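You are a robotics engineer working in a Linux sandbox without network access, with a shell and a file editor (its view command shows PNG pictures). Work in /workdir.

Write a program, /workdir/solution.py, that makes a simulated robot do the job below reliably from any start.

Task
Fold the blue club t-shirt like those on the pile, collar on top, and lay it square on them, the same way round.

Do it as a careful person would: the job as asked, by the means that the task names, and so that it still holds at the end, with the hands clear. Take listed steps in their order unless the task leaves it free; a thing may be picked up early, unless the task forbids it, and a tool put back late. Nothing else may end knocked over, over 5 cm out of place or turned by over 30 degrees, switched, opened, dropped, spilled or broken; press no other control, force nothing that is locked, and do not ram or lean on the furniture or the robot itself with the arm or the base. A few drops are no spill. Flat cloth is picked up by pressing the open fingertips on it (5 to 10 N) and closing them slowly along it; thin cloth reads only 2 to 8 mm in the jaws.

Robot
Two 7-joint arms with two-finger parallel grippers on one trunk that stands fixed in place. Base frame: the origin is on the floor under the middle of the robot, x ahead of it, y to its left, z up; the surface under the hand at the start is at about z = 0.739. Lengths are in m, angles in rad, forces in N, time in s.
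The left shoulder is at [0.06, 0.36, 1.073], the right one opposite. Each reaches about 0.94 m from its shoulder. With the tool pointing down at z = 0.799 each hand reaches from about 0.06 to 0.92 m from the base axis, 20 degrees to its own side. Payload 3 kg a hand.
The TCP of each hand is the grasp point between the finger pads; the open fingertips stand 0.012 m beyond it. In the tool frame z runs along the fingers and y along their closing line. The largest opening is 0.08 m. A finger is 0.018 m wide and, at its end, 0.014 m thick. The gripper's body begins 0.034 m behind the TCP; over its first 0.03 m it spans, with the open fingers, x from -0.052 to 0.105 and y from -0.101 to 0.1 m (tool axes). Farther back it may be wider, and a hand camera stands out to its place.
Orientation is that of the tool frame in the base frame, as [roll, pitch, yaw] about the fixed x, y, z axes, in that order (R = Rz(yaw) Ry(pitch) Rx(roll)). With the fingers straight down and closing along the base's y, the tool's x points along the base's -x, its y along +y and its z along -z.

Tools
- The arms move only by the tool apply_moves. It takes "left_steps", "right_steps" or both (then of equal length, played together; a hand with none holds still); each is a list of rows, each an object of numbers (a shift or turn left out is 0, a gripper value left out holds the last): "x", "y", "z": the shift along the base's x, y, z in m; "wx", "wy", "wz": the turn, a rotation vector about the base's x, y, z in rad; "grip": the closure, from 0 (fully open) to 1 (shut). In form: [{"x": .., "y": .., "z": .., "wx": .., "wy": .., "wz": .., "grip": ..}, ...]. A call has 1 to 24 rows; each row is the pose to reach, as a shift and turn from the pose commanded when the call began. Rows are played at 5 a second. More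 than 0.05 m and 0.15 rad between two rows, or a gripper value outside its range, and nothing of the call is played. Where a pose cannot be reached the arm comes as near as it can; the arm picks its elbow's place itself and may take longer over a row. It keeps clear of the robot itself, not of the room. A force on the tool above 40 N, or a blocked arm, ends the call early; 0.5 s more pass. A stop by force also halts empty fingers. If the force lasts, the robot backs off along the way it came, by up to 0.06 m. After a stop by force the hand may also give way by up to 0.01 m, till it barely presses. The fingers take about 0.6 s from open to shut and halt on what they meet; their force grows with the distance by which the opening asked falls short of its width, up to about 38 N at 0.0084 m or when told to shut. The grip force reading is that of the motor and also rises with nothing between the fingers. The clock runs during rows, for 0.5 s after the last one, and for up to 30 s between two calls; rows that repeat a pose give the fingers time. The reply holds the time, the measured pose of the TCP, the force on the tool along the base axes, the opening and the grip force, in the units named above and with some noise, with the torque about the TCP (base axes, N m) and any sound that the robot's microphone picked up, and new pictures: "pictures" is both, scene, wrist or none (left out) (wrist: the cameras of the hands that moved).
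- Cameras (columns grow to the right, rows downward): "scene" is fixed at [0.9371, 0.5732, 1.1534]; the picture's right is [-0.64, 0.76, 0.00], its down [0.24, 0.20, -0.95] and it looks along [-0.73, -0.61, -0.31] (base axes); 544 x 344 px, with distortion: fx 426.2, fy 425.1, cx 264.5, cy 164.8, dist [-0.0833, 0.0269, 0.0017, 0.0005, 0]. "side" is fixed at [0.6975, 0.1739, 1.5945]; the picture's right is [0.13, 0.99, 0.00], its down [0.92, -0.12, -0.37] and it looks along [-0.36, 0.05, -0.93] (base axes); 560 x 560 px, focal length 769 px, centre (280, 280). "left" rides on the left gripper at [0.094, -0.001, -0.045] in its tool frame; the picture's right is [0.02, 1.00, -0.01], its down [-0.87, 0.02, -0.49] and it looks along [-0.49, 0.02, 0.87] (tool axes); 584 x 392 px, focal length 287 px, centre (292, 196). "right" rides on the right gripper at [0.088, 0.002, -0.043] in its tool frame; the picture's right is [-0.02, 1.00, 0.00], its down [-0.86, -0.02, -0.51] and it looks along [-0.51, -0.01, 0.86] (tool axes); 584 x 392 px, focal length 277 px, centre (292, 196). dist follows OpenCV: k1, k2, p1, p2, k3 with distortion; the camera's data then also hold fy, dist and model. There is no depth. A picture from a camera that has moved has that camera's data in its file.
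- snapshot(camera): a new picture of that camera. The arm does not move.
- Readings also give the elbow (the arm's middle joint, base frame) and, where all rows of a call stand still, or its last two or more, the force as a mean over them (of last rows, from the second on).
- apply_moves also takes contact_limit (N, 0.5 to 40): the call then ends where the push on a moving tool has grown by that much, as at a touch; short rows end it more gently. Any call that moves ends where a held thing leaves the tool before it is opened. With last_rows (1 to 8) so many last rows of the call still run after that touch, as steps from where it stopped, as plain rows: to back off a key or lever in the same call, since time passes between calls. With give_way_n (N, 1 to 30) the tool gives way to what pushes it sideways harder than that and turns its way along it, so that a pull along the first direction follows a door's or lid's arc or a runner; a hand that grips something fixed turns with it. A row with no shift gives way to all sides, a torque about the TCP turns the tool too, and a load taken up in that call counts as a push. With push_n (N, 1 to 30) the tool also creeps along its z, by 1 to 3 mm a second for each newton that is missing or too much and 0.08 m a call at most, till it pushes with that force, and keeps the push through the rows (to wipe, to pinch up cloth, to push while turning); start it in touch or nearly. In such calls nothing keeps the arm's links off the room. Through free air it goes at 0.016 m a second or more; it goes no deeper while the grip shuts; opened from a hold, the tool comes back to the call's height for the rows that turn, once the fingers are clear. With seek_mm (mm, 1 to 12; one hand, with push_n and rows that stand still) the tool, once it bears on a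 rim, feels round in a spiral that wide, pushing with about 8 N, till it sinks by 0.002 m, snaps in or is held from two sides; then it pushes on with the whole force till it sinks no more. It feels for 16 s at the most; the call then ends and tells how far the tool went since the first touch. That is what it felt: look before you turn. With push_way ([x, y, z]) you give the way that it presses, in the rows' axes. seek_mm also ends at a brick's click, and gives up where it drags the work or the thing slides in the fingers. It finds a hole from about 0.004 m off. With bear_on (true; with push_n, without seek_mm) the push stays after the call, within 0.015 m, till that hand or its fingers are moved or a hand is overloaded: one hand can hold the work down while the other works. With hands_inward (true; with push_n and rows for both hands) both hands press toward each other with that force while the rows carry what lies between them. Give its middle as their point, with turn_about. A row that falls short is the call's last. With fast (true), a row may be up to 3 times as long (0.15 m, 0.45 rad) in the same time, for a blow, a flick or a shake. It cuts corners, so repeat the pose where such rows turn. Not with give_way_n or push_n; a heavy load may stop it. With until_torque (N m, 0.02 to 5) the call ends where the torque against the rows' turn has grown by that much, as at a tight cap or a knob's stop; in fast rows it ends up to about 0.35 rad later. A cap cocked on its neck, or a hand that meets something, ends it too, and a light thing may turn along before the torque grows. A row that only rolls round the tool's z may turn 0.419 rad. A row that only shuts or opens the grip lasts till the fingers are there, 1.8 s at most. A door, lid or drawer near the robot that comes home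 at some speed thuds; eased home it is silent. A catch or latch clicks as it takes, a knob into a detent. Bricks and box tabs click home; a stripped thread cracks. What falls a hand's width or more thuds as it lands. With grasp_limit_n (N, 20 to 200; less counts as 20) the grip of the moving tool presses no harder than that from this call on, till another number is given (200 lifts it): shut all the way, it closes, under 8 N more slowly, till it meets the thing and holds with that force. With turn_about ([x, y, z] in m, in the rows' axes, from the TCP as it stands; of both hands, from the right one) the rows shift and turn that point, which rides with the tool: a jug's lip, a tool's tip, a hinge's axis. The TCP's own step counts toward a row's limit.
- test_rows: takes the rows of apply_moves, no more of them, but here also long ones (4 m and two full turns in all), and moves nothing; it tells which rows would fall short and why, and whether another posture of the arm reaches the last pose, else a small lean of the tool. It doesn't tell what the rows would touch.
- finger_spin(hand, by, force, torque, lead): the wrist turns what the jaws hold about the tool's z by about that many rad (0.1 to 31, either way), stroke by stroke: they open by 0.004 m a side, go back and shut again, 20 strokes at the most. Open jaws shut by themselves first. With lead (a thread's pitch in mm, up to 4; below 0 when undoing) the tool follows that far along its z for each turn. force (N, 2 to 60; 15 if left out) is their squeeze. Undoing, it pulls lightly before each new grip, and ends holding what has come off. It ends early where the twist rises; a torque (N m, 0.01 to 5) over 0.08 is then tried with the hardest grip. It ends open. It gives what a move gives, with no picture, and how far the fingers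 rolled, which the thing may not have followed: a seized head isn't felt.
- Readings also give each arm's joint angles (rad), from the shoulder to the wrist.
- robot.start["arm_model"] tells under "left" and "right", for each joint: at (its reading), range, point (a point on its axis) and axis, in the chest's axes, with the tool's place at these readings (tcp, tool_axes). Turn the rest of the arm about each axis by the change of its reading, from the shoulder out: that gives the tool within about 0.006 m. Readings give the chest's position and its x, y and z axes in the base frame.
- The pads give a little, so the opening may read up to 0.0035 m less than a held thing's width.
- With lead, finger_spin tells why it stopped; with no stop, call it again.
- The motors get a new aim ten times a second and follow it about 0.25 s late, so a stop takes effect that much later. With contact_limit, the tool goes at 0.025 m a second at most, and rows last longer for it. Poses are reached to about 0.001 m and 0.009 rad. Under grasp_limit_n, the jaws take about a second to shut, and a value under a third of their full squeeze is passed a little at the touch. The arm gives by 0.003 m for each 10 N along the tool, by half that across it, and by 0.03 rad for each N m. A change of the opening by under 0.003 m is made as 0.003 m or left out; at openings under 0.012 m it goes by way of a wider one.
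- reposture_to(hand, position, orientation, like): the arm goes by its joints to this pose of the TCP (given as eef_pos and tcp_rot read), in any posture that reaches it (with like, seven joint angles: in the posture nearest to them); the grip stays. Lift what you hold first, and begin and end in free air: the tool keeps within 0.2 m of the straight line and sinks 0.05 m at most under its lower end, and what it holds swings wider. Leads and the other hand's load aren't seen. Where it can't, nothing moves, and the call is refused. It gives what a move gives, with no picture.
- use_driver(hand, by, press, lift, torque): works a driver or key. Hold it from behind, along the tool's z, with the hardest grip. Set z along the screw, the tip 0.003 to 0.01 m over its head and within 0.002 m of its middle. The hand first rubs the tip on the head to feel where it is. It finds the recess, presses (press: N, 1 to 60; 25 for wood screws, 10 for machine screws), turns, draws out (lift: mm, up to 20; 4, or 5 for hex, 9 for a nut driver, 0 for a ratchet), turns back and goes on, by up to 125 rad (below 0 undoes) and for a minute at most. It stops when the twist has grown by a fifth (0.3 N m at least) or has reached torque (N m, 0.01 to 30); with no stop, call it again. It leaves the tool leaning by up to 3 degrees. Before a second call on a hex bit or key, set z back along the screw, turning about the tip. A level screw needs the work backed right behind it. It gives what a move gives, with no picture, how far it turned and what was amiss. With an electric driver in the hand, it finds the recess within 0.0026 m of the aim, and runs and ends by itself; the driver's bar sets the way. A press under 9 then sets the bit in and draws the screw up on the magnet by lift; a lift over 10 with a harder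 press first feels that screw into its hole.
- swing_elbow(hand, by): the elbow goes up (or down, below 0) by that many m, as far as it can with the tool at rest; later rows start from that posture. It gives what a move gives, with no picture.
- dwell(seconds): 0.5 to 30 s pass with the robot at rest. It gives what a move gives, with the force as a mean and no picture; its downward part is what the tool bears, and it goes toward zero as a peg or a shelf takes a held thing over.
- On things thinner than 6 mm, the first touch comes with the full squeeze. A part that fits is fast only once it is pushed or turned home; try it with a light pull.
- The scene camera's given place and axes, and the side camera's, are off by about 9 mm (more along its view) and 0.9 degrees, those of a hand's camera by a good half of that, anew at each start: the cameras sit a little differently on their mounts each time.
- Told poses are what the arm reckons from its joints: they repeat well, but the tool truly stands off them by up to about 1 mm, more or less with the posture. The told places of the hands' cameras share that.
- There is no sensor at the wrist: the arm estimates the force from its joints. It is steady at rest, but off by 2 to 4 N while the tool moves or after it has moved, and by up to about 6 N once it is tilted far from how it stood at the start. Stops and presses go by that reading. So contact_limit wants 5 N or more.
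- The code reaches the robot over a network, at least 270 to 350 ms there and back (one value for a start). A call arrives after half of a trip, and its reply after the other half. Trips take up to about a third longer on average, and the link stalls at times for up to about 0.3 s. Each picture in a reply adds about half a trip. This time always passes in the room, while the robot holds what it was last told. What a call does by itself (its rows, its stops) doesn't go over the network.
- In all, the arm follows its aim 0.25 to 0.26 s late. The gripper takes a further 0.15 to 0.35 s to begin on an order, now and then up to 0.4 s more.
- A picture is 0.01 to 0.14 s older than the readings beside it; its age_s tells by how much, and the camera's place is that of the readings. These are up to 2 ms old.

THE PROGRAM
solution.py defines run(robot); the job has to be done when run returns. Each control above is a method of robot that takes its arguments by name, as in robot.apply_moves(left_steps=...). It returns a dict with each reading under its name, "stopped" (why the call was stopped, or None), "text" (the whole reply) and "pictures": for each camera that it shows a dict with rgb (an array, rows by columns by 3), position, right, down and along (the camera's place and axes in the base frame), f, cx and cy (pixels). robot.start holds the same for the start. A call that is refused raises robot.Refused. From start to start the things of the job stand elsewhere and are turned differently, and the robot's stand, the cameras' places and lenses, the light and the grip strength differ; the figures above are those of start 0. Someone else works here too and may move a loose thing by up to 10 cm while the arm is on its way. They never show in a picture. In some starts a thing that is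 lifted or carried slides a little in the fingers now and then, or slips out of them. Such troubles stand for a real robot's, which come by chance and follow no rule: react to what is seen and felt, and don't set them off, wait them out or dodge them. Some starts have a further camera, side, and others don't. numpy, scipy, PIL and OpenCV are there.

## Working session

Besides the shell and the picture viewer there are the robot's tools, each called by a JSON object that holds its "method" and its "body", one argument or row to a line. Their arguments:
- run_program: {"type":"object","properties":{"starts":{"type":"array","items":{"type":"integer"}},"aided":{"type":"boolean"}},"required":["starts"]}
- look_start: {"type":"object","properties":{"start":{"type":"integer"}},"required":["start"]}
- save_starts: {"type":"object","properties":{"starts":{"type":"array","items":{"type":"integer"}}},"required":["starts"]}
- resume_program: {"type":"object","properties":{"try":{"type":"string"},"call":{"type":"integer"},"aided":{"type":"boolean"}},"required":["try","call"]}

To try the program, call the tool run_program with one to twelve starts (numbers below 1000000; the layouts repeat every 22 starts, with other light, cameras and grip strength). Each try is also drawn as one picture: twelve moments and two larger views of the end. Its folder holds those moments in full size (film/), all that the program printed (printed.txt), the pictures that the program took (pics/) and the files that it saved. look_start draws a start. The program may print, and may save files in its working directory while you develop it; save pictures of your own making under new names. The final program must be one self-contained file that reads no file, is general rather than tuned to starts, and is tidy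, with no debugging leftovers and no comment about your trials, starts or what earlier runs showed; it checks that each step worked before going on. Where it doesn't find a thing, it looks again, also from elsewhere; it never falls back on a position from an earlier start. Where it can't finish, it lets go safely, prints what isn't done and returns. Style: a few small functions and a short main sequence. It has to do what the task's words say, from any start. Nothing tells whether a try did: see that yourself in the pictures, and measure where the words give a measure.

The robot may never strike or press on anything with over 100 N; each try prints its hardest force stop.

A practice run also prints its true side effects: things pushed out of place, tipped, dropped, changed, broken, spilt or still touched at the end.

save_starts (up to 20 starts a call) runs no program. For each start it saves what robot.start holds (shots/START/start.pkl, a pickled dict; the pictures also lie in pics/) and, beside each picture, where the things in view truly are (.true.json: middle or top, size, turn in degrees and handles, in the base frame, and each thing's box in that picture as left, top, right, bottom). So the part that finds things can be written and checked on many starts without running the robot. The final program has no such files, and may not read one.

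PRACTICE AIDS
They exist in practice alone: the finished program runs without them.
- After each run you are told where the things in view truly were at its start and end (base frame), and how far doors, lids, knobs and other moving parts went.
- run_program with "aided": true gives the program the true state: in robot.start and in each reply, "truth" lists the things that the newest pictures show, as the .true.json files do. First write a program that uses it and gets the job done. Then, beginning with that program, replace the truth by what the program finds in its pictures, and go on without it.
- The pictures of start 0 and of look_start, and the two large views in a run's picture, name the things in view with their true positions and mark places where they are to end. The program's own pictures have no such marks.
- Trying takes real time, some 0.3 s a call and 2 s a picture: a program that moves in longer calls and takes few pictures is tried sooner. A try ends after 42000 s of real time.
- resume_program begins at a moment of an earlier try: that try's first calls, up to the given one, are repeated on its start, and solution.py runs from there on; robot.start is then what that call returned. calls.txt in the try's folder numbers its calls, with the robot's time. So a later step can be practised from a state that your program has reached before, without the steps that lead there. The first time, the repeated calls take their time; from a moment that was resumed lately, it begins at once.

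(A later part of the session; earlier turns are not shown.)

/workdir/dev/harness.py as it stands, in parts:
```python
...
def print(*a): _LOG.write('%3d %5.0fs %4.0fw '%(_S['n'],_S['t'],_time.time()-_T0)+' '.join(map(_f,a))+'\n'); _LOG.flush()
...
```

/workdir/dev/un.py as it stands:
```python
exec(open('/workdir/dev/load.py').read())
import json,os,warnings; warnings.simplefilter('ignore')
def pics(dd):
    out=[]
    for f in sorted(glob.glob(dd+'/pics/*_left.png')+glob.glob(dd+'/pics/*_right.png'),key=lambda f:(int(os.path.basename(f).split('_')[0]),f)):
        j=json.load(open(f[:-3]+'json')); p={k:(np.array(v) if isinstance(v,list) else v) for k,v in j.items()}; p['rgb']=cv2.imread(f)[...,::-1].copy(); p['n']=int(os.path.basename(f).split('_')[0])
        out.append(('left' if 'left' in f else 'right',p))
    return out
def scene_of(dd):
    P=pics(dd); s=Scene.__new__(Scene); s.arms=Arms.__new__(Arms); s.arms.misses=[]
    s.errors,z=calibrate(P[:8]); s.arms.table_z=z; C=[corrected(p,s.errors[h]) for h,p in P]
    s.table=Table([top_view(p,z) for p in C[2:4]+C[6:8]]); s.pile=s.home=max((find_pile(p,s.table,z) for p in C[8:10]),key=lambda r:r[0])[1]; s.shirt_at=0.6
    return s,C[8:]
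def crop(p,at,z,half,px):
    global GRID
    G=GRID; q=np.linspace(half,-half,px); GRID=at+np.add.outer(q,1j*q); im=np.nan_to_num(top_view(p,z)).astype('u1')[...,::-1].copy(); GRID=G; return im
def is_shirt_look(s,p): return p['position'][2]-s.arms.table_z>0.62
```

View /workdir/v/m.png

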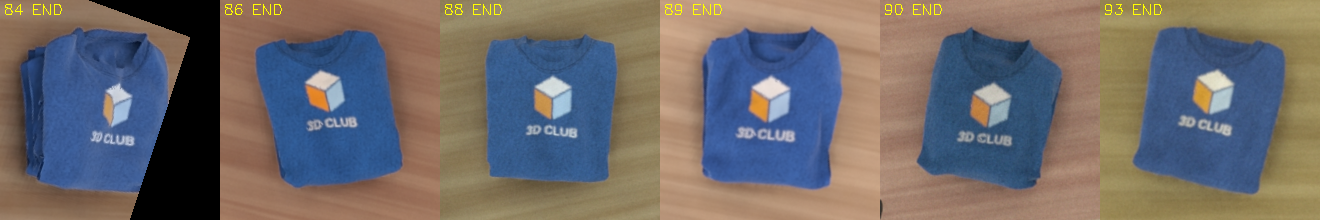

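```bash
cd /workdir && cmp solution.py /tmp/final_c.py && wc -l solution.py && ls runs | tail -15
```

```text
1387 solution.py
067_start83
068_start78
069_start78
070_start56
071_start73
071_start84
071_start85
071_start86
071_start87
071_start88
071_start89
071_start90
071_start91
071_start92
071_start93
```

{"method": "run_program", "body": {
  "starts": [94,95,96,97,98,99,100]
}}

```text
start 94: the program ran to its end; ended at 1729 s after 596 calls; force stops 0; side effects: none; picture: runs/072_start94/film.png
truly, at the start (base frame, m): blue club t-shirt middle [0.576, 0.191, 0.773], its own corners (two of the hem, then the upper outer ends) [[0.51, 0.238, 0.745], [0.555, 0.168, 0.748], [0.534, 0.116, 0.745], [0.555, 0.294, 0.745]], the middle of its top edge [0.659, 0.133, 0.753], 18% lying open; folded club t-shirt middle [0.539, -0.133, 0.775], turned -79.0 degrees; folded club t-shirt middle [0.55, -0.138, 0.754], turned -82.0 degrees
truly, at the end (base frame, m): blue club t-shirt middle [0.53, -0.124, 0.801], its own corners (two of the hem, then the upper outer ends) [[0.58, -0.021, 0.807], [0.601, -0.185, 0.791], [0.613, -0.134, 0.795], [0.555, -0.053, 0.793]], the middle of its top edge [0.642, -0.053, 0.775], 28% lying open; folded club t-shirt middle [0.525, -0.137, 0.775], turned -78.0 degrees; folded club t-shirt middle [0.554, -0.13, 0.754], turned -76.0 degrees

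start 95: the program ran to its end; ended at 740 s after 275 calls; force stops 0; side effects: none; picture: runs/072_start95/film.png
truly, at the start (base frame, m): blue club t-shirt middle [0.625, -0.01, 0.777], its own corners (two of the hem, then the upper outer ends) [[0.545, -0.013, 0.748], [0.623, -0.041, 0.751], [0.638, -0.095, 0.748], [0.546, 0.059, 0.748]], the middle of its top edge [0.727, -0.004, 0.756], 18% lying open; folded club t-shirt middle [0.62, -0.343, 0.778], turned -73.0 degrees; folded club t-shirt middle [0.634, -0.341, 0.757], turned -76.0 degrees
truly, at the end (base frame, m): blue club t-shirt middle [0.603, -0.35, 0.806], its own corners (two of the hem, then the upper outer ends) [[0.66, -0.264, 0.809], [0.706, -0.38, 0.801], [0.665, -0.355, 0.798], [0.646, -0.351, 0.814]], the middle of its top edge [0.709, -0.297, 0.79], 28% lying open; folded club t-shirt middle [0.613, -0.35, 0.778], turned -75.0 degrees; folded club t-shirt middle [0.629, -0.341, 0.757], turned -76.0 degrees

start 96: the program ran to its end; ended at 527 s after 202 calls; force stops 0; side effects: none; picture: runs/072_start96/film.png
truly, at the start (base frame, m): blue club t-shirt middle [0.552, 0.139, 0.763], its own corners (two of the hem, then the upper outer ends) [[0.473, 0.156, 0.735], [0.542, 0.11, 0.738], [0.544, 0.053, 0.734], [0.492, 0.226, 0.734]], the middle of its top edge [0.652, 0.119, 0.743], 18% lying open; folded club t-shirt middle [0.587, -0.272, 0.764], turned -105.0 degrees; folded club t-shirt middle [0.593, -0.277, 0.744], turned -108.0 degrees
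truly, at the end (base frame, m): blue club t-shirt middle [0.582, -0.268, 0.79], its own corners (two of the hem, then the upper outer ends) [[0.697, -0.268, 0.789], [0.652, -0.341, 0.781], [0.595, -0.33, 0.789], [0.628, -0.298, 0.782]], the middle of its top edge [0.697, -0.314, 0.774], 28% lying open; folded club t-shirt middle [0.586, -0.271, 0.764], turned -113.0 degrees; folded club t-shirt middle [0.597, -0.276, 0.744], turned -113.0 degrees

start 97: the program ran to its end; ended at 837 s after 312 calls; force stops 0; side effects: none; picture: runs/072_start97/film.png
truly, at the start (base frame, m): blue club t-shirt middle [0.543, -0.032, 0.774], its own corners (two of the hem, then the upper outer ends) [[0.481, 0.02, 0.745], [0.52, -0.053, 0.748], [0.495, -0.104, 0.745], [0.531, 0.073, 0.745]], the middle of its top edge [0.621, -0.096, 0.753], 18% lying open; folded club t-shirt middle [0.661, -0.339, 0.775], turned -101.0 degrees; folded club t-shirt middle [0.668, -0.356, 0.754], turned -104.0 degrees
truly, at the end (base frame, m): blue club t-shirt middle [0.654, -0.328, 0.802], its own corners (two of the hem, then the upper outer ends) [[0.749, -0.273, 0.801], [0.734, -0.405, 0.796], [0.705, -0.337, 0.794], [0.682, -0.332, 0.806]], the middle of its top edge [0.773, -0.34, 0.786], 28% lying open; folded club t-shirt middle [0.657, -0.33, 0.775], turned -101.0 degrees; folded club t-shirt middle [0.666, -0.342, 0.754], turned -102.0 degrees

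start 98: the program ran to its end; ended at 1288 s after 486 calls; force stops 0; side effects: none; picture: runs/072_start98/film.png
truly, at the start (base frame, m): blue club t-shirt middle [0.679, 0.089, 0.773], its own corners (two of the hem, then the upper outer ends) [[0.608, 0.127, 0.745], [0.661, 0.064, 0.748], [0.647, 0.009, 0.745], [0.647, 0.189, 0.745]], the middle of its top edge [0.769, 0.041, 0.753], 18% lying open
truly, at the end (base frame, m): blue club t-shirt middle [0.756, -0.459, 0.8], its own corners (two of the hem, then the upper outer ends) [[0.826, -0.352, 0.789], [0.846, -0.453, 0.797], [0.815, -0.456, 0.796], [0.792, -0.434, 0.811]], the middle of its top edge [0.857, -0.392, 0.782], 29% lying open

start 99: the program ran to its end; ended at 3731 s after 1430 calls; force stops 0; side effects: none; picture: runs/072_start99/film.png
truly, at the start (base frame, m): blue club t-shirt middle [0.856, -0.018, 0.773], its own corners (two of the hem, then the upper outer ends) [[0.793, 0.031, 0.744], [0.834, -0.04, 0.747], [0.811, -0.092, 0.744], [0.841, 0.086, 0.744]], the middle of its top edge [0.937, -0.08, 0.752], 18% lying open; folded club t-shirt middle [0.676, -0.295, 0.774], turned -80.0 degrees; folded club t-shirt middle [0.688, -0.298, 0.753], turned -82.0 degrees
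truly, at the end (base frame, m): blue club t-shirt middle [0.657, -0.315, 0.802], its own corners (two of the hem, then the upper outer ends) [[0.746, -0.278, 0.786], [0.728, -0.303, 0.802], [0.736, -0.301, 0.805], [0.695, -0.318, 0.822]], the middle of its top edge [0.792, -0.292, 0.786], 29% lying open; folded club t-shirt middle [0.66, -0.299, 0.774], turned -82.0 degrees; folded club t-shirt middle [0.675, -0.298, 0.753], turned -84.0 degrees
Trying again: a pinch found no cloth
Trying again: stopped in row 9 (left hand): the held thing left the tool; the commanded pose is now the measured one

start 100: the program ran to its end; ended at 2888 s after 1071 calls; force stops 1, the hardest at 40 N; side effects: none; picture: runs/072_start100/film.png
truly, at the start (base frame, m): blue club t-shirt middle [0.744, 0.021, 0.773], its own corners (two of the hem, then the upper outer ends) [[0.683, 0.074, 0.744], [0.72, 0.0, 0.747], [0.694, -0.05, 0.744], [0.734, 0.126, 0.744]], the middle of its top edge [0.821, -0.046, 0.752], 18% lying open
truly, at the end (base frame, m): blue club t-shirt middle [0.78, -0.442, 0.801], its own corners (two of the hem, then the upper outer ends) [[0.846, -0.336, 0.798], [0.876, -0.477, 0.798], [0.855, -0.433, 0.799], [0.844, -0.43, 0.808]], the middle of its top edge [0.888, -0.408, 0.786], 28% lying open
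```

```bash
cd /workdir && for d in runs/072_*; do echo "== $d"; cat $d/printed.txt; done; timeout 200 python3 dev/fin.py 4 runs/072_* 2>&1 | tail -30
```

```text
== runs/072_start100
== runs/072_start94
== runs/072_start95
== runs/072_start96
== runs/072_start97
== runs/072_start98
== runs/072_start99
Trying again: a pinch found no cloth
Trying again: stopped in row 9 (left hand): the held thing left the tool; the commanded pose is now the measured one
072_start100 near 0.45 home (0.779 -0.441) 22 steps 56 stacks 3
   @8 x -0.121 0.124 y -0.098 0.114 box 0.898 logo 0.025 -0.004 0
   @20 x -0.124 0.125 y -0.097 0.120 box 0.869 logo 0.022 0.002 7
   @56 x -0.124 0.118 y -0.106 0.114 box 0.902 logo 0.021 0.001 0
072_start94 near 0.30 home (0.534 -0.132) 3 steps 27 stacks 2
   @10 x -0.113 0.120 y -0.098 0.107 box 0.892 logo 0.009 0.003 3
   @27 x -0.120 0.128 y -0.105 0.103 box 0.847 logo 0.027 -0.000 14
072_start95 near 0.37 home (0.620 -0.345) 15 steps 12 stacks 1
   @12 x -0.122 0.116 y -0.100 0.117 box 0.913 logo 0.009 0.020 8
072_start96 near 0.28 home (0.584 -0.269) -22 steps 7 stacks 3
   @1 x -0.130 0.086 y -0.039 0.168 box 0.841 logo -0.025 0.051 0
   @6 x -0.385 -0.079 y 0.337 0.773 box 0.534 logo -0.186 0.670 71
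   @7 x -0.120 0.119 y -0.094 0.107 box 0.886 logo 0.017 0.006 -3
072_start97 near 0.32 home (0.658 -0.336) -19 steps 14 stacks 1
   @14 x -0.117 0.118 y -0.106 0.111 box 0.836 logo 0.017 0.007 6
072_start98 near 0.40 home (0.754 -0.458) 33 steps 25 stacks 2
   @12 x -0.118 0.124 y -0.101 0.119 box 0.874 logo 0.008 0.018 6
   @25 x -0.120 0.120 y -0.096 0.113 box 0.908 logo 0.020 0.005 6
072_start99 near 0.51 home (0.678 -0.299) 17 steps 72 stacks 2
   @19 x -0.140 0.111 y -0.108 0.095 box 0.803 logo -0.015 -0.007 -7
   @72 x -0.116 0.134 y -0.108 0.100 box 0.845 logo 0.014 -0.003 8
```

View /workdir/v/m.png

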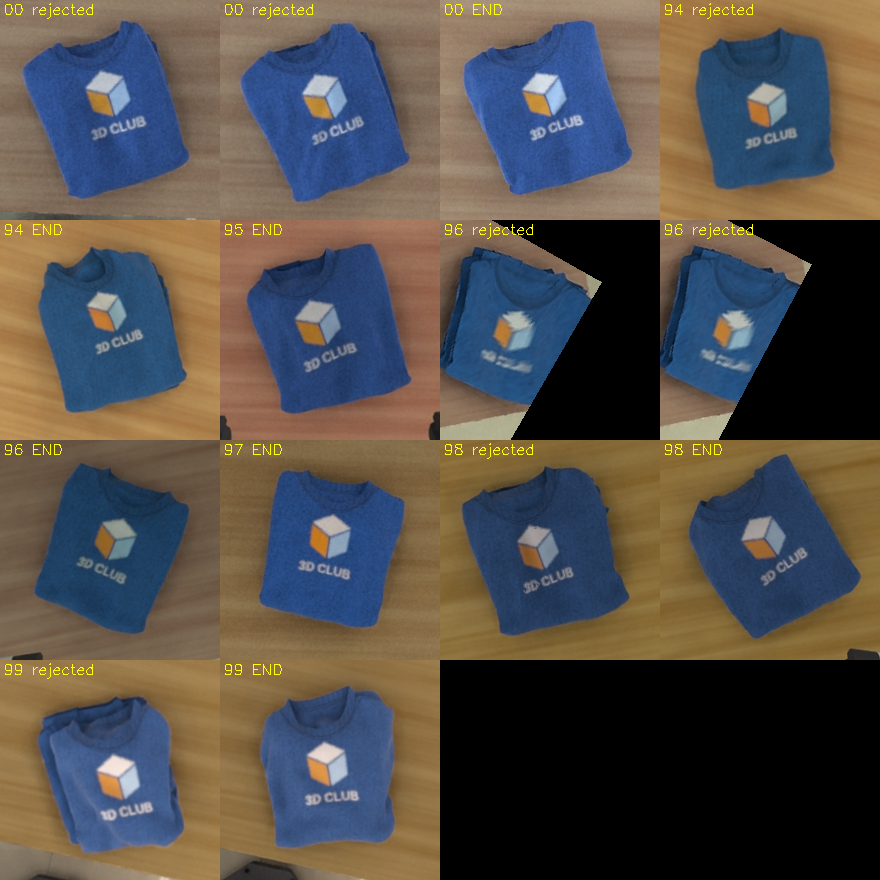

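```bash
cd /workdir && python3 - <<'E'
import numpy as np
D={94:((.53,-.124),(.642,-.053),(.525,-.137),-78),95:((.603,-.35),(.709,-.297),(.613,-.35),-75),96:((.582,-.268),(.697,-.314),(.586,-.271),-113),97:((.654,-.328),(.773,-.34),(.657,-.33),-101),99:((.657,-.315),(.792,-.292),(.66,-.299),-82)}
for s,(m,c,p,t) in D.items():
    a=np.radians(t+90);u=np.array([np.cos(a),np.sin(a)]);v=np.array([-u[1],u[0]])
    m,c,p=map(np.array,(m,c,p))
    print(s,'shirt-pile along %.3f across %.3f'%((m-p)@u,(m-p)@v),'collar across (to shirt) %.3f (to pile) %.3f'%((c-m)@v,(c-p)@v))
E
grep -n "def .*square\|def .*neat\|def .*tidy\|def .*flaw\|def .*judge" solution.py; grep -n -i "stopped\|force" runs/072_start100/calls.txt | head
```

```text
94 shirt-pile along 0.008 across 0.012 collar across (to shirt) 0.046 (to pile) 0.058
95 shirt-pile along -0.010 across 0.003 collar across (to shirt) 0.024 (to pile) 0.026
96 shirt-pile along -0.005 across 0.001 collar across (to shirt) 0.003 (to pile) 0.004
97 shirt-pile along -0.003 across 0.001 collar across (to shirt) 0.011 (to pile) 0.012
99 shirt-pile along -0.005 across -0.015 collar across (to shirt) 0.004 (to pile) -0.011
627:def lies_square(picture, table, table_z, pile, slack):
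1060:    def stacked_neatly(self, slack):
1351:def fold_neatly(scene):
```

View /workdir/runs/072_start94/film.png

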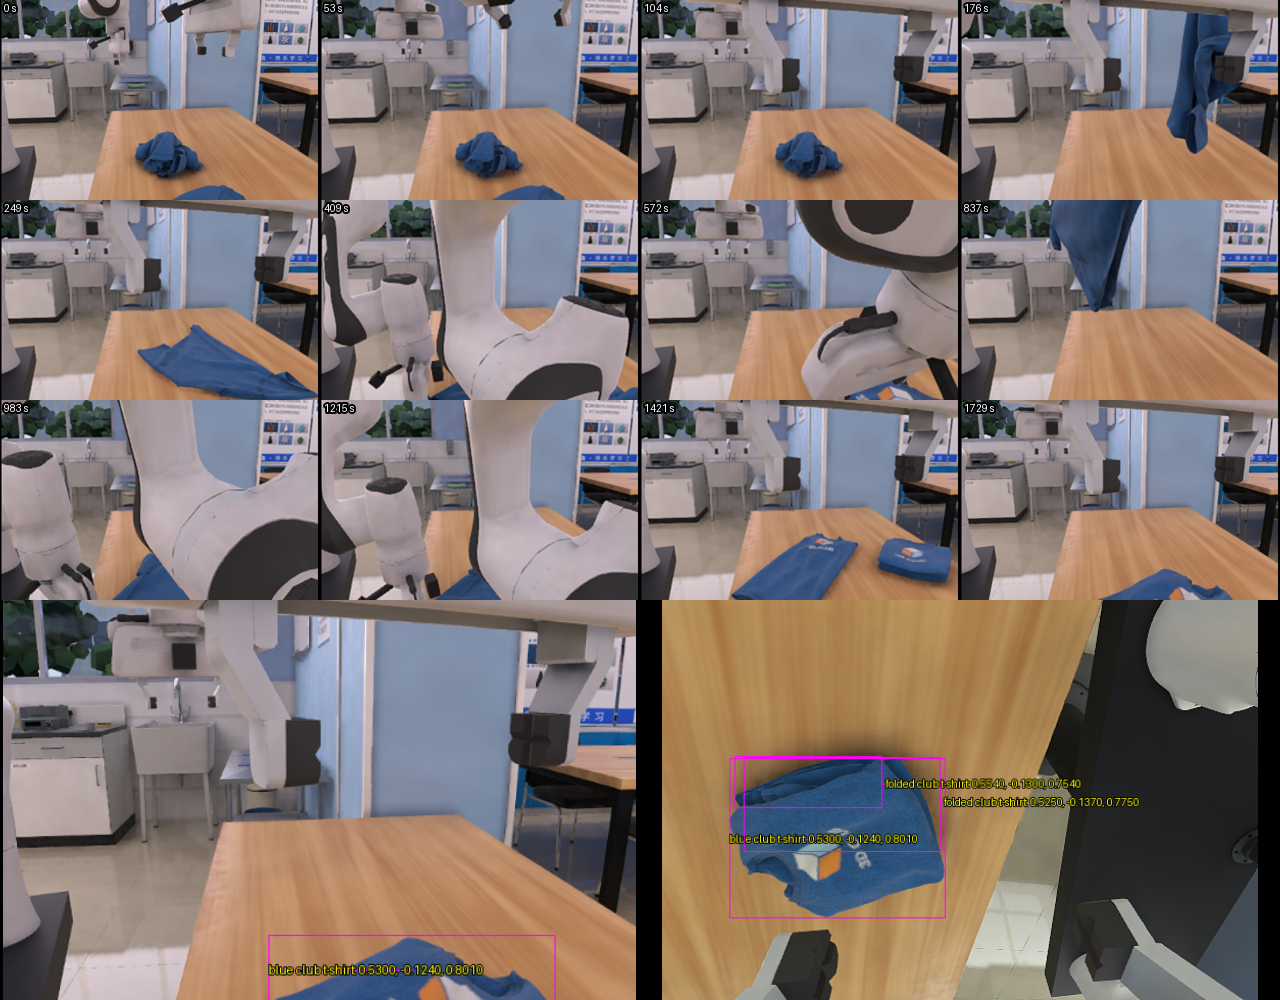

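View /workdir/runs/072_start100/film.png

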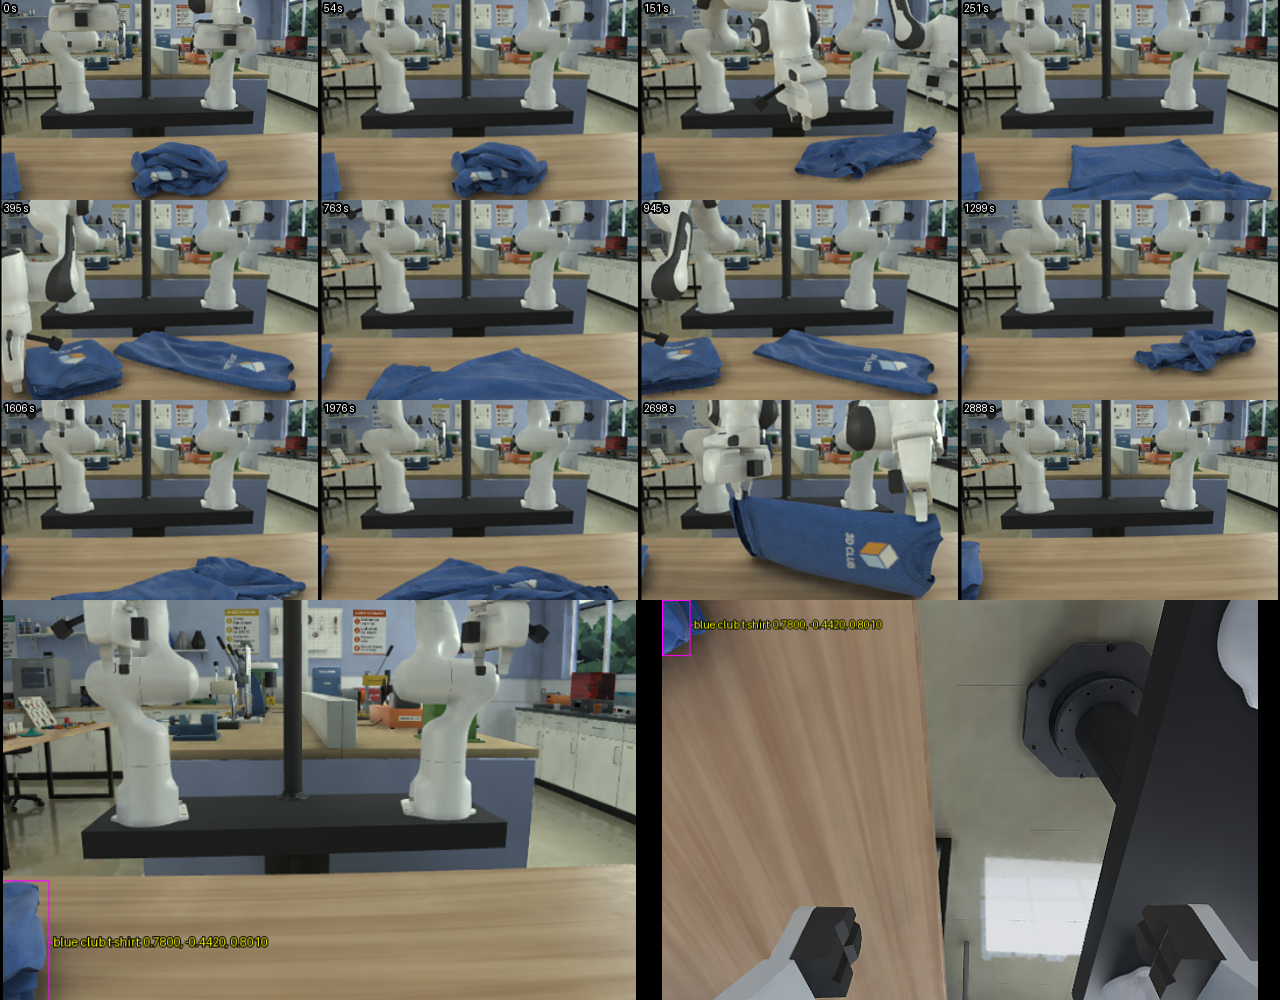

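```bash
cd /workdir && tail -190 solution.py
```

```text
def spread(scene, shirt, pair):
    """Hang the shirt by two corners and lay it flat; tell where it was let go, if it could be reached."""
    room, grips = scene.room(), shirt.grips[list(pair)]
    left, right = min((grips, grips[::-1]), key=lambda g: room.grasps(*g))
    hold, senses, strips = Hold(scene.arms, left, right, -0.12), (1, -1), None
    if shirt.hem_misfit(pair) < 4:
        as_it_lies = np.sign(((left - right) / (shirt.middle - hold.middle)).imag)
        senses, strips = (as_it_lies if shirt.face_up else -as_it_lies,), side_fold_plans(scene)
    lay, span = hold.first_possible(plan_lays(room, hold.span, senses, strips)), hold.span
    if not lay:
        return []
    hold.take(0.04)
    hold.go(hold.lifting(lay), 0.3, 3)
    hold.tauten(SHIRT_WIDTH - 0.026 if strips and shirt.area > 0.095 else 0.55, 0.05)
    if hold.span > span + 0.04:
        lay = hold.first_possible(plan_lays(room, hold.span, (1, -1))) or lay
        hold.go(hold.lifting(lay), 0.3, 3)
    scene.shirt_at = lay.at + 0.17 * lay.back
    hold.lay_down(lay, 0.2)
    return [lay.at + side * lay.line * hold.span / 2 for side in (1, -1)]


def fold_sides(scene, shirt, hem):
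    """Fold both sides of the spread shirt under; False if the hands cannot take it where it lies."""
    options = []
    for (hand, side), lays in side_fold_plans(scene).items():
        fold = 1j * side * SIDE_PINCH
        grips = shirt.logo.at + shirt.logo.way * (0.063 + fold), hem.at + hem.way * (0.028 + fold)
        options.append((scene.room().side_grasps(hand, *grips) + lays[0][0], grips[::SIDE[hand]], lays))
    for _, grips, lays in sorted(options, key=lambda option: option[0])[:2]:
        hold = Hold(scene.arms, *grips, 0.0)
        lay = hold.first_possible(lay for _, lay in lays)
        if lay:
            hold.take(0.034)
            hold.go(hold.lifting(lay), 0.22, 3)
            hold.tauten(LOGO_FROM_HEM + 0.056, 0.015)
            scene.shirt_at = lay.at + 0.1 * lay.back
            hold.go(hold.laying(lay._replace(path=SIDES_OUT)), 0.15, 1)
            hold.lay_down(lay._replace(path=SIDES_BACK), 0.15)
            return True
    return False


def bring_pile_near(scene, shirt):
    """Slide the pile to where both hands can lay the strip on it."""
    grips = edge_grips(*shirt.strip(), scene.home)

    def awkward(pile):
        return lay_on_cost(scene.table, pile) + sum(Room(scene.table, pile).near_pile(at, 0.13) for at in grips)

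    def cost(pile):
        return awkward(pile) + scene.astray(pile) / 300

    def radius(pile):
        return np.minimum(*(abs(pile.at - shoulder) for shoulder in SHOULDER.values()))

    def askew(pile):
        return over(abs(pile.way - easiest.way), 0.025) + over(radius(pile) - FULL_REACH, 0.005)

    _, easiest = min(pile_spots(scene.table, scene.home), key=lambda spot: spot[0])
    for enough in (3, 6, 9, 12, 25, 50):
        if awkward(scene.pile) > enough and radius(scene.pile) > 0.735:
            pull_pile(scene, cost, shirt)
        if awkward(scene.pile) > enough and not push_pile(scene, cost, shirt) and awkward(scene.pile) > 50:
            push_pile(scene, askew, shirt)


def halving_hold(scene, strip, lay):
    """A way for both hands to take the strip side by side, with some room left between the arms."""
    stances = ((-0.08, False), (-0.18, False), (-0.08, True), (-0.33, True))
    for spare, (pitch, in_turn) in itertools.product((0, 0.007, -0.012), stances):
        holds = [Hold(scene.arms, *edge_grips(*strip, scene.home, spare - less), pitch, yaw_play=0.4)
                 for less in (0, 0.007)]
        if all(hold.rolled_in(in_turn).first_possible([hold.aimed(lay)]) for hold in holds):
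            return holds[0]
    return None


def halve_onto_pile(scene, shirt):
    """Take the strip across its middle, so that it hangs doubled, and lay it on the pile; False if out of reach."""
    bring_pile_near(scene, shirt)
    shirt = scene.find_shirt()
    strip = shirt and shirt.strip()
    lay = lay_on(scene.pile)
    hold = strip and halving_hold(scene, strip, lay)
    if not hold:
        return False
    hold.take(0.07)
    hold.go(hold.lifting(hold.aimed(lay)), 0.2, 3)
    hold.lay_down(hold.aimed(lay), 0.15)
    return True


def put_down(scene):
    """After a step that failed: lay down what a hand still holds, and tell where it was let go."""
    arms = scene.arms
    for hand in filter(arms.holds, HANDS):
        with contextlib.suppress(Trouble):
            arms.move({other(hand): [arms.pose[other(hand)]] * 4}, 0.2, opening=0.05)
            arms.travel({other(hand): rest_pose(other(hand))})
            return draw_out(scene, hand)
        with contextlib.suppress(Trouble):
            arms.park()
            return draw_out(scene, hand)
        at = SPOTS[(scene.room().grasp(hand, SPOTS) + over(0.2 - scene.table.from_edges(SPOTS), 0.05)).argmin()]
        with contextlib.suppress(Trouble):
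            arms.move({hand: [pose(hand, at, height, easy_yaw(hand, at)) for height in (0.5, 0.08)]}, 0.15)
        arms.let_go([hand], 0)
    return []


def unfold(scene, shirt, let_go, pairs):
    """Bring the shirt one step nearer to lying flat; tell where it was let go."""
    for pair in pairs:
        spread_at = spread(scene, shirt, pair)
        if spread_at:
            return spread_at
    return draw_out(scene, pick_corner(scene, shirt, let_go))


def fold_onto_pile(scene, steps):
    """Look at the shirt and do what brings it on, until it lies on the pile; tell at which step that was."""
    let_go, one_handed, two_handed, troubles = [], 0, 0, 0
    for step in steps:
        try:
            scene.follow_pile()
            shirt = scene.find_shirt()
            if not shirt:
                if not troubles:
                    make_room(scene, None)
                let_go = draw_out(scene, pick_off_pile(scene))
                continue
            if shirt.strip() and halve_onto_pile(scene, shirt):
                return step
            shirt = make_room(scene, shirt)
            hem = shirt.open_hem()
            one_handed, two_handed = (one_handed + 1, 0) if len(let_go) == 1 else (0, two_handed + 1)
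            if hem and fold_sides(scene, shirt, hem):
                let_go, two_handed = [], 0
            else:
                pairs = corner_pairs(scene, shirt, let_go, one_handed) if two_handed < 8 and troubles < 2 else []
                let_go = unfold(scene, shirt, let_go, pairs)
            troubles = 0
        except Trouble as trouble:
            let_go, troubles = put_down(scene) or let_go, troubles + 1
            if troubles > 6:
                raise
            print('Trying again:', trouble)
    raise Trouble('it did not get there in the steps allowed')


def fold_neatly(scene):
    """Fold the shirt onto the pile, and again if it does not lie square. The first folds are judged hardest."""
    if min(outside(shoulder, scene.pile) for shoulder in SHOULDER.values()) > FULL_REACH:
        raise Trouble('the pile is out of reach')
    steps, step = iter(range(100)), 0
    while step < 60:
        step = fold_onto_pile(scene, steps)
        if scene.stacked_neatly(np.interp(step, [10, 60], [0.024, 0.031])):
            return
    raise Trouble('it does not lie square')


def return_pile(scene):
    """Slide the pile back to where it stood."""
    for enough in range(5, 17):
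        try:
            if scene.astray(scene.pile) < enough or not push_pile(scene, scene.astray):
                break
        except Trouble:
            scene.follow_pile()
    if scene.astray(scene.pile) > 16:
        raise Trouble('no push would take it there')


def run(robot):
    arms = Arms(robot)
    try:
        scene = Scene(arms)
        for step, undone in ((fold_neatly, 'The shirt is not folded neatly onto the pile:'),
                             (return_pile, 'The pile is not back in its place:')):
            try:
                step(scene)
            except Trouble as trouble:
                print(undone, trouble)
        arms.park()
    except Trouble as trouble:
        print('The job is not done:', trouble)
```

```bash
cd /workdir && cmp solution.py /tmp/final_c.py && echo same && python3 -m py_compile solution.py && grep -n "open(\|imwrite\|truth\|pickle" solution.py; ls runs/072_start100 | head; head -5 runs/072_start100/calls.txt; wc -l runs/072_start100/calls.txt; cut -d' ' -f2- runs/072_start100/calls.txt | sed 's/[0-9.]\+//g' | sort | uniq -c | sort -rn | head; sed -n 620,660p solution.py
```

```text
same
calls.txt
film
film.png
pics
printed.txt
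solution.py
1 3.3 s reposture_to
2 6.7 s reposture_to
3 9.6 s apply_moves
4 10.0 s snapshot
5 10.5 s snapshot
1071 runs/072_start100/calls.txt
    694  s apply_moves
    205  s reposture_to
    121  s snapshot
     51  s test_rows
            fit = least_squares(misfit, guess, loss='cauchy', f_scale=0.01, x_scale=[1, 1, 8])
            share = (abs(fit.fun) < 0.011).sum() * CELL / (2 * PILE_LENGTH + 2 * PILE_WIDTH)
            if share > best[0]:
                best = (share, Place(fit.x[0] + 1j * fit.x[1], np.exp(1j * fit.x[2])))
    return best


def lies_square(picture, table, table_z, pile, slack):
    """Whether the topmost shirt is square, has its print in the middle and keeps to the edges of the pile."""
    view = top_view(picture, table_z + PILE_HEIGHT + FOLDED_HEIGHT - 0.004)
    for stack in blobs(table.cloth_in(view), 0.035):
        ring = (outline(stack) - pile.at) / pile.way
        within = all(abs(reach).max() < size / 2 + slack and np.ptp(reach) < size + slack + 0.009
                     for reach, size in ((ring.real, PILE_LENGTH), (ring.imag, PILE_WIDTH)))
        square = stack.sum() * CELL ** 2 > (1 - 5 * slack) * np.ptp(ring.real) * np.ptp(ring.imag)
        for logo in logos(view, stack) if within and square else []:
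            if abs(logo.at - pile.at - 0.015 * pile.way) < 0.025 and abs(logo.way - pile.way) < 0.2:
                return True
    return False


class Shirt:
    """What a view from above shows of the shirt. Corners are indices into its outline."""

    def __init__(self, view, mask):
        self.mask, self.ring = mask, outline(mask)
        self.middle, self.area = GRID[mask].mean(), mask.sum() * CELL ** 2
        self.logo = next(iter(logos(view, mask, 0.0026)), None)
        self.face_up = printed(view, morph(mask, cv2.MORPH_ERODE, 0.01)).sum() * CELL ** 2 > 0.001
        behind, ahead = np.roll(self.ring, 20) - self.ring, np.roll(self.ring, -20) - self.ring
        sense = np.sign((self.ring.conj() * np.roll(self.ring, -1)).imag.sum())
        self.angle = (sense * np.angle(behind * ahead.conj())) % (2 * np.pi)
        self.grips = self.ring + 0.02 * np.exp(1j * (np.angle(ahead) + sense * self.angle / 2))
        smooth = ndimage.gaussian_filter1d(self.angle, 2, mode='wrap')
        self.corners = np.flatnonzero((smooth == ndimage.minimum_filter1d(smooth, 25, mode='wrap')) & (smooth < 2.6))

    def pairs(self):
        return list(itertools.combinations(self.corners, 2))

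    def apart(self, pair):
        return abs(self.ring[pair[0]] - self.ring[pair[1]])
```

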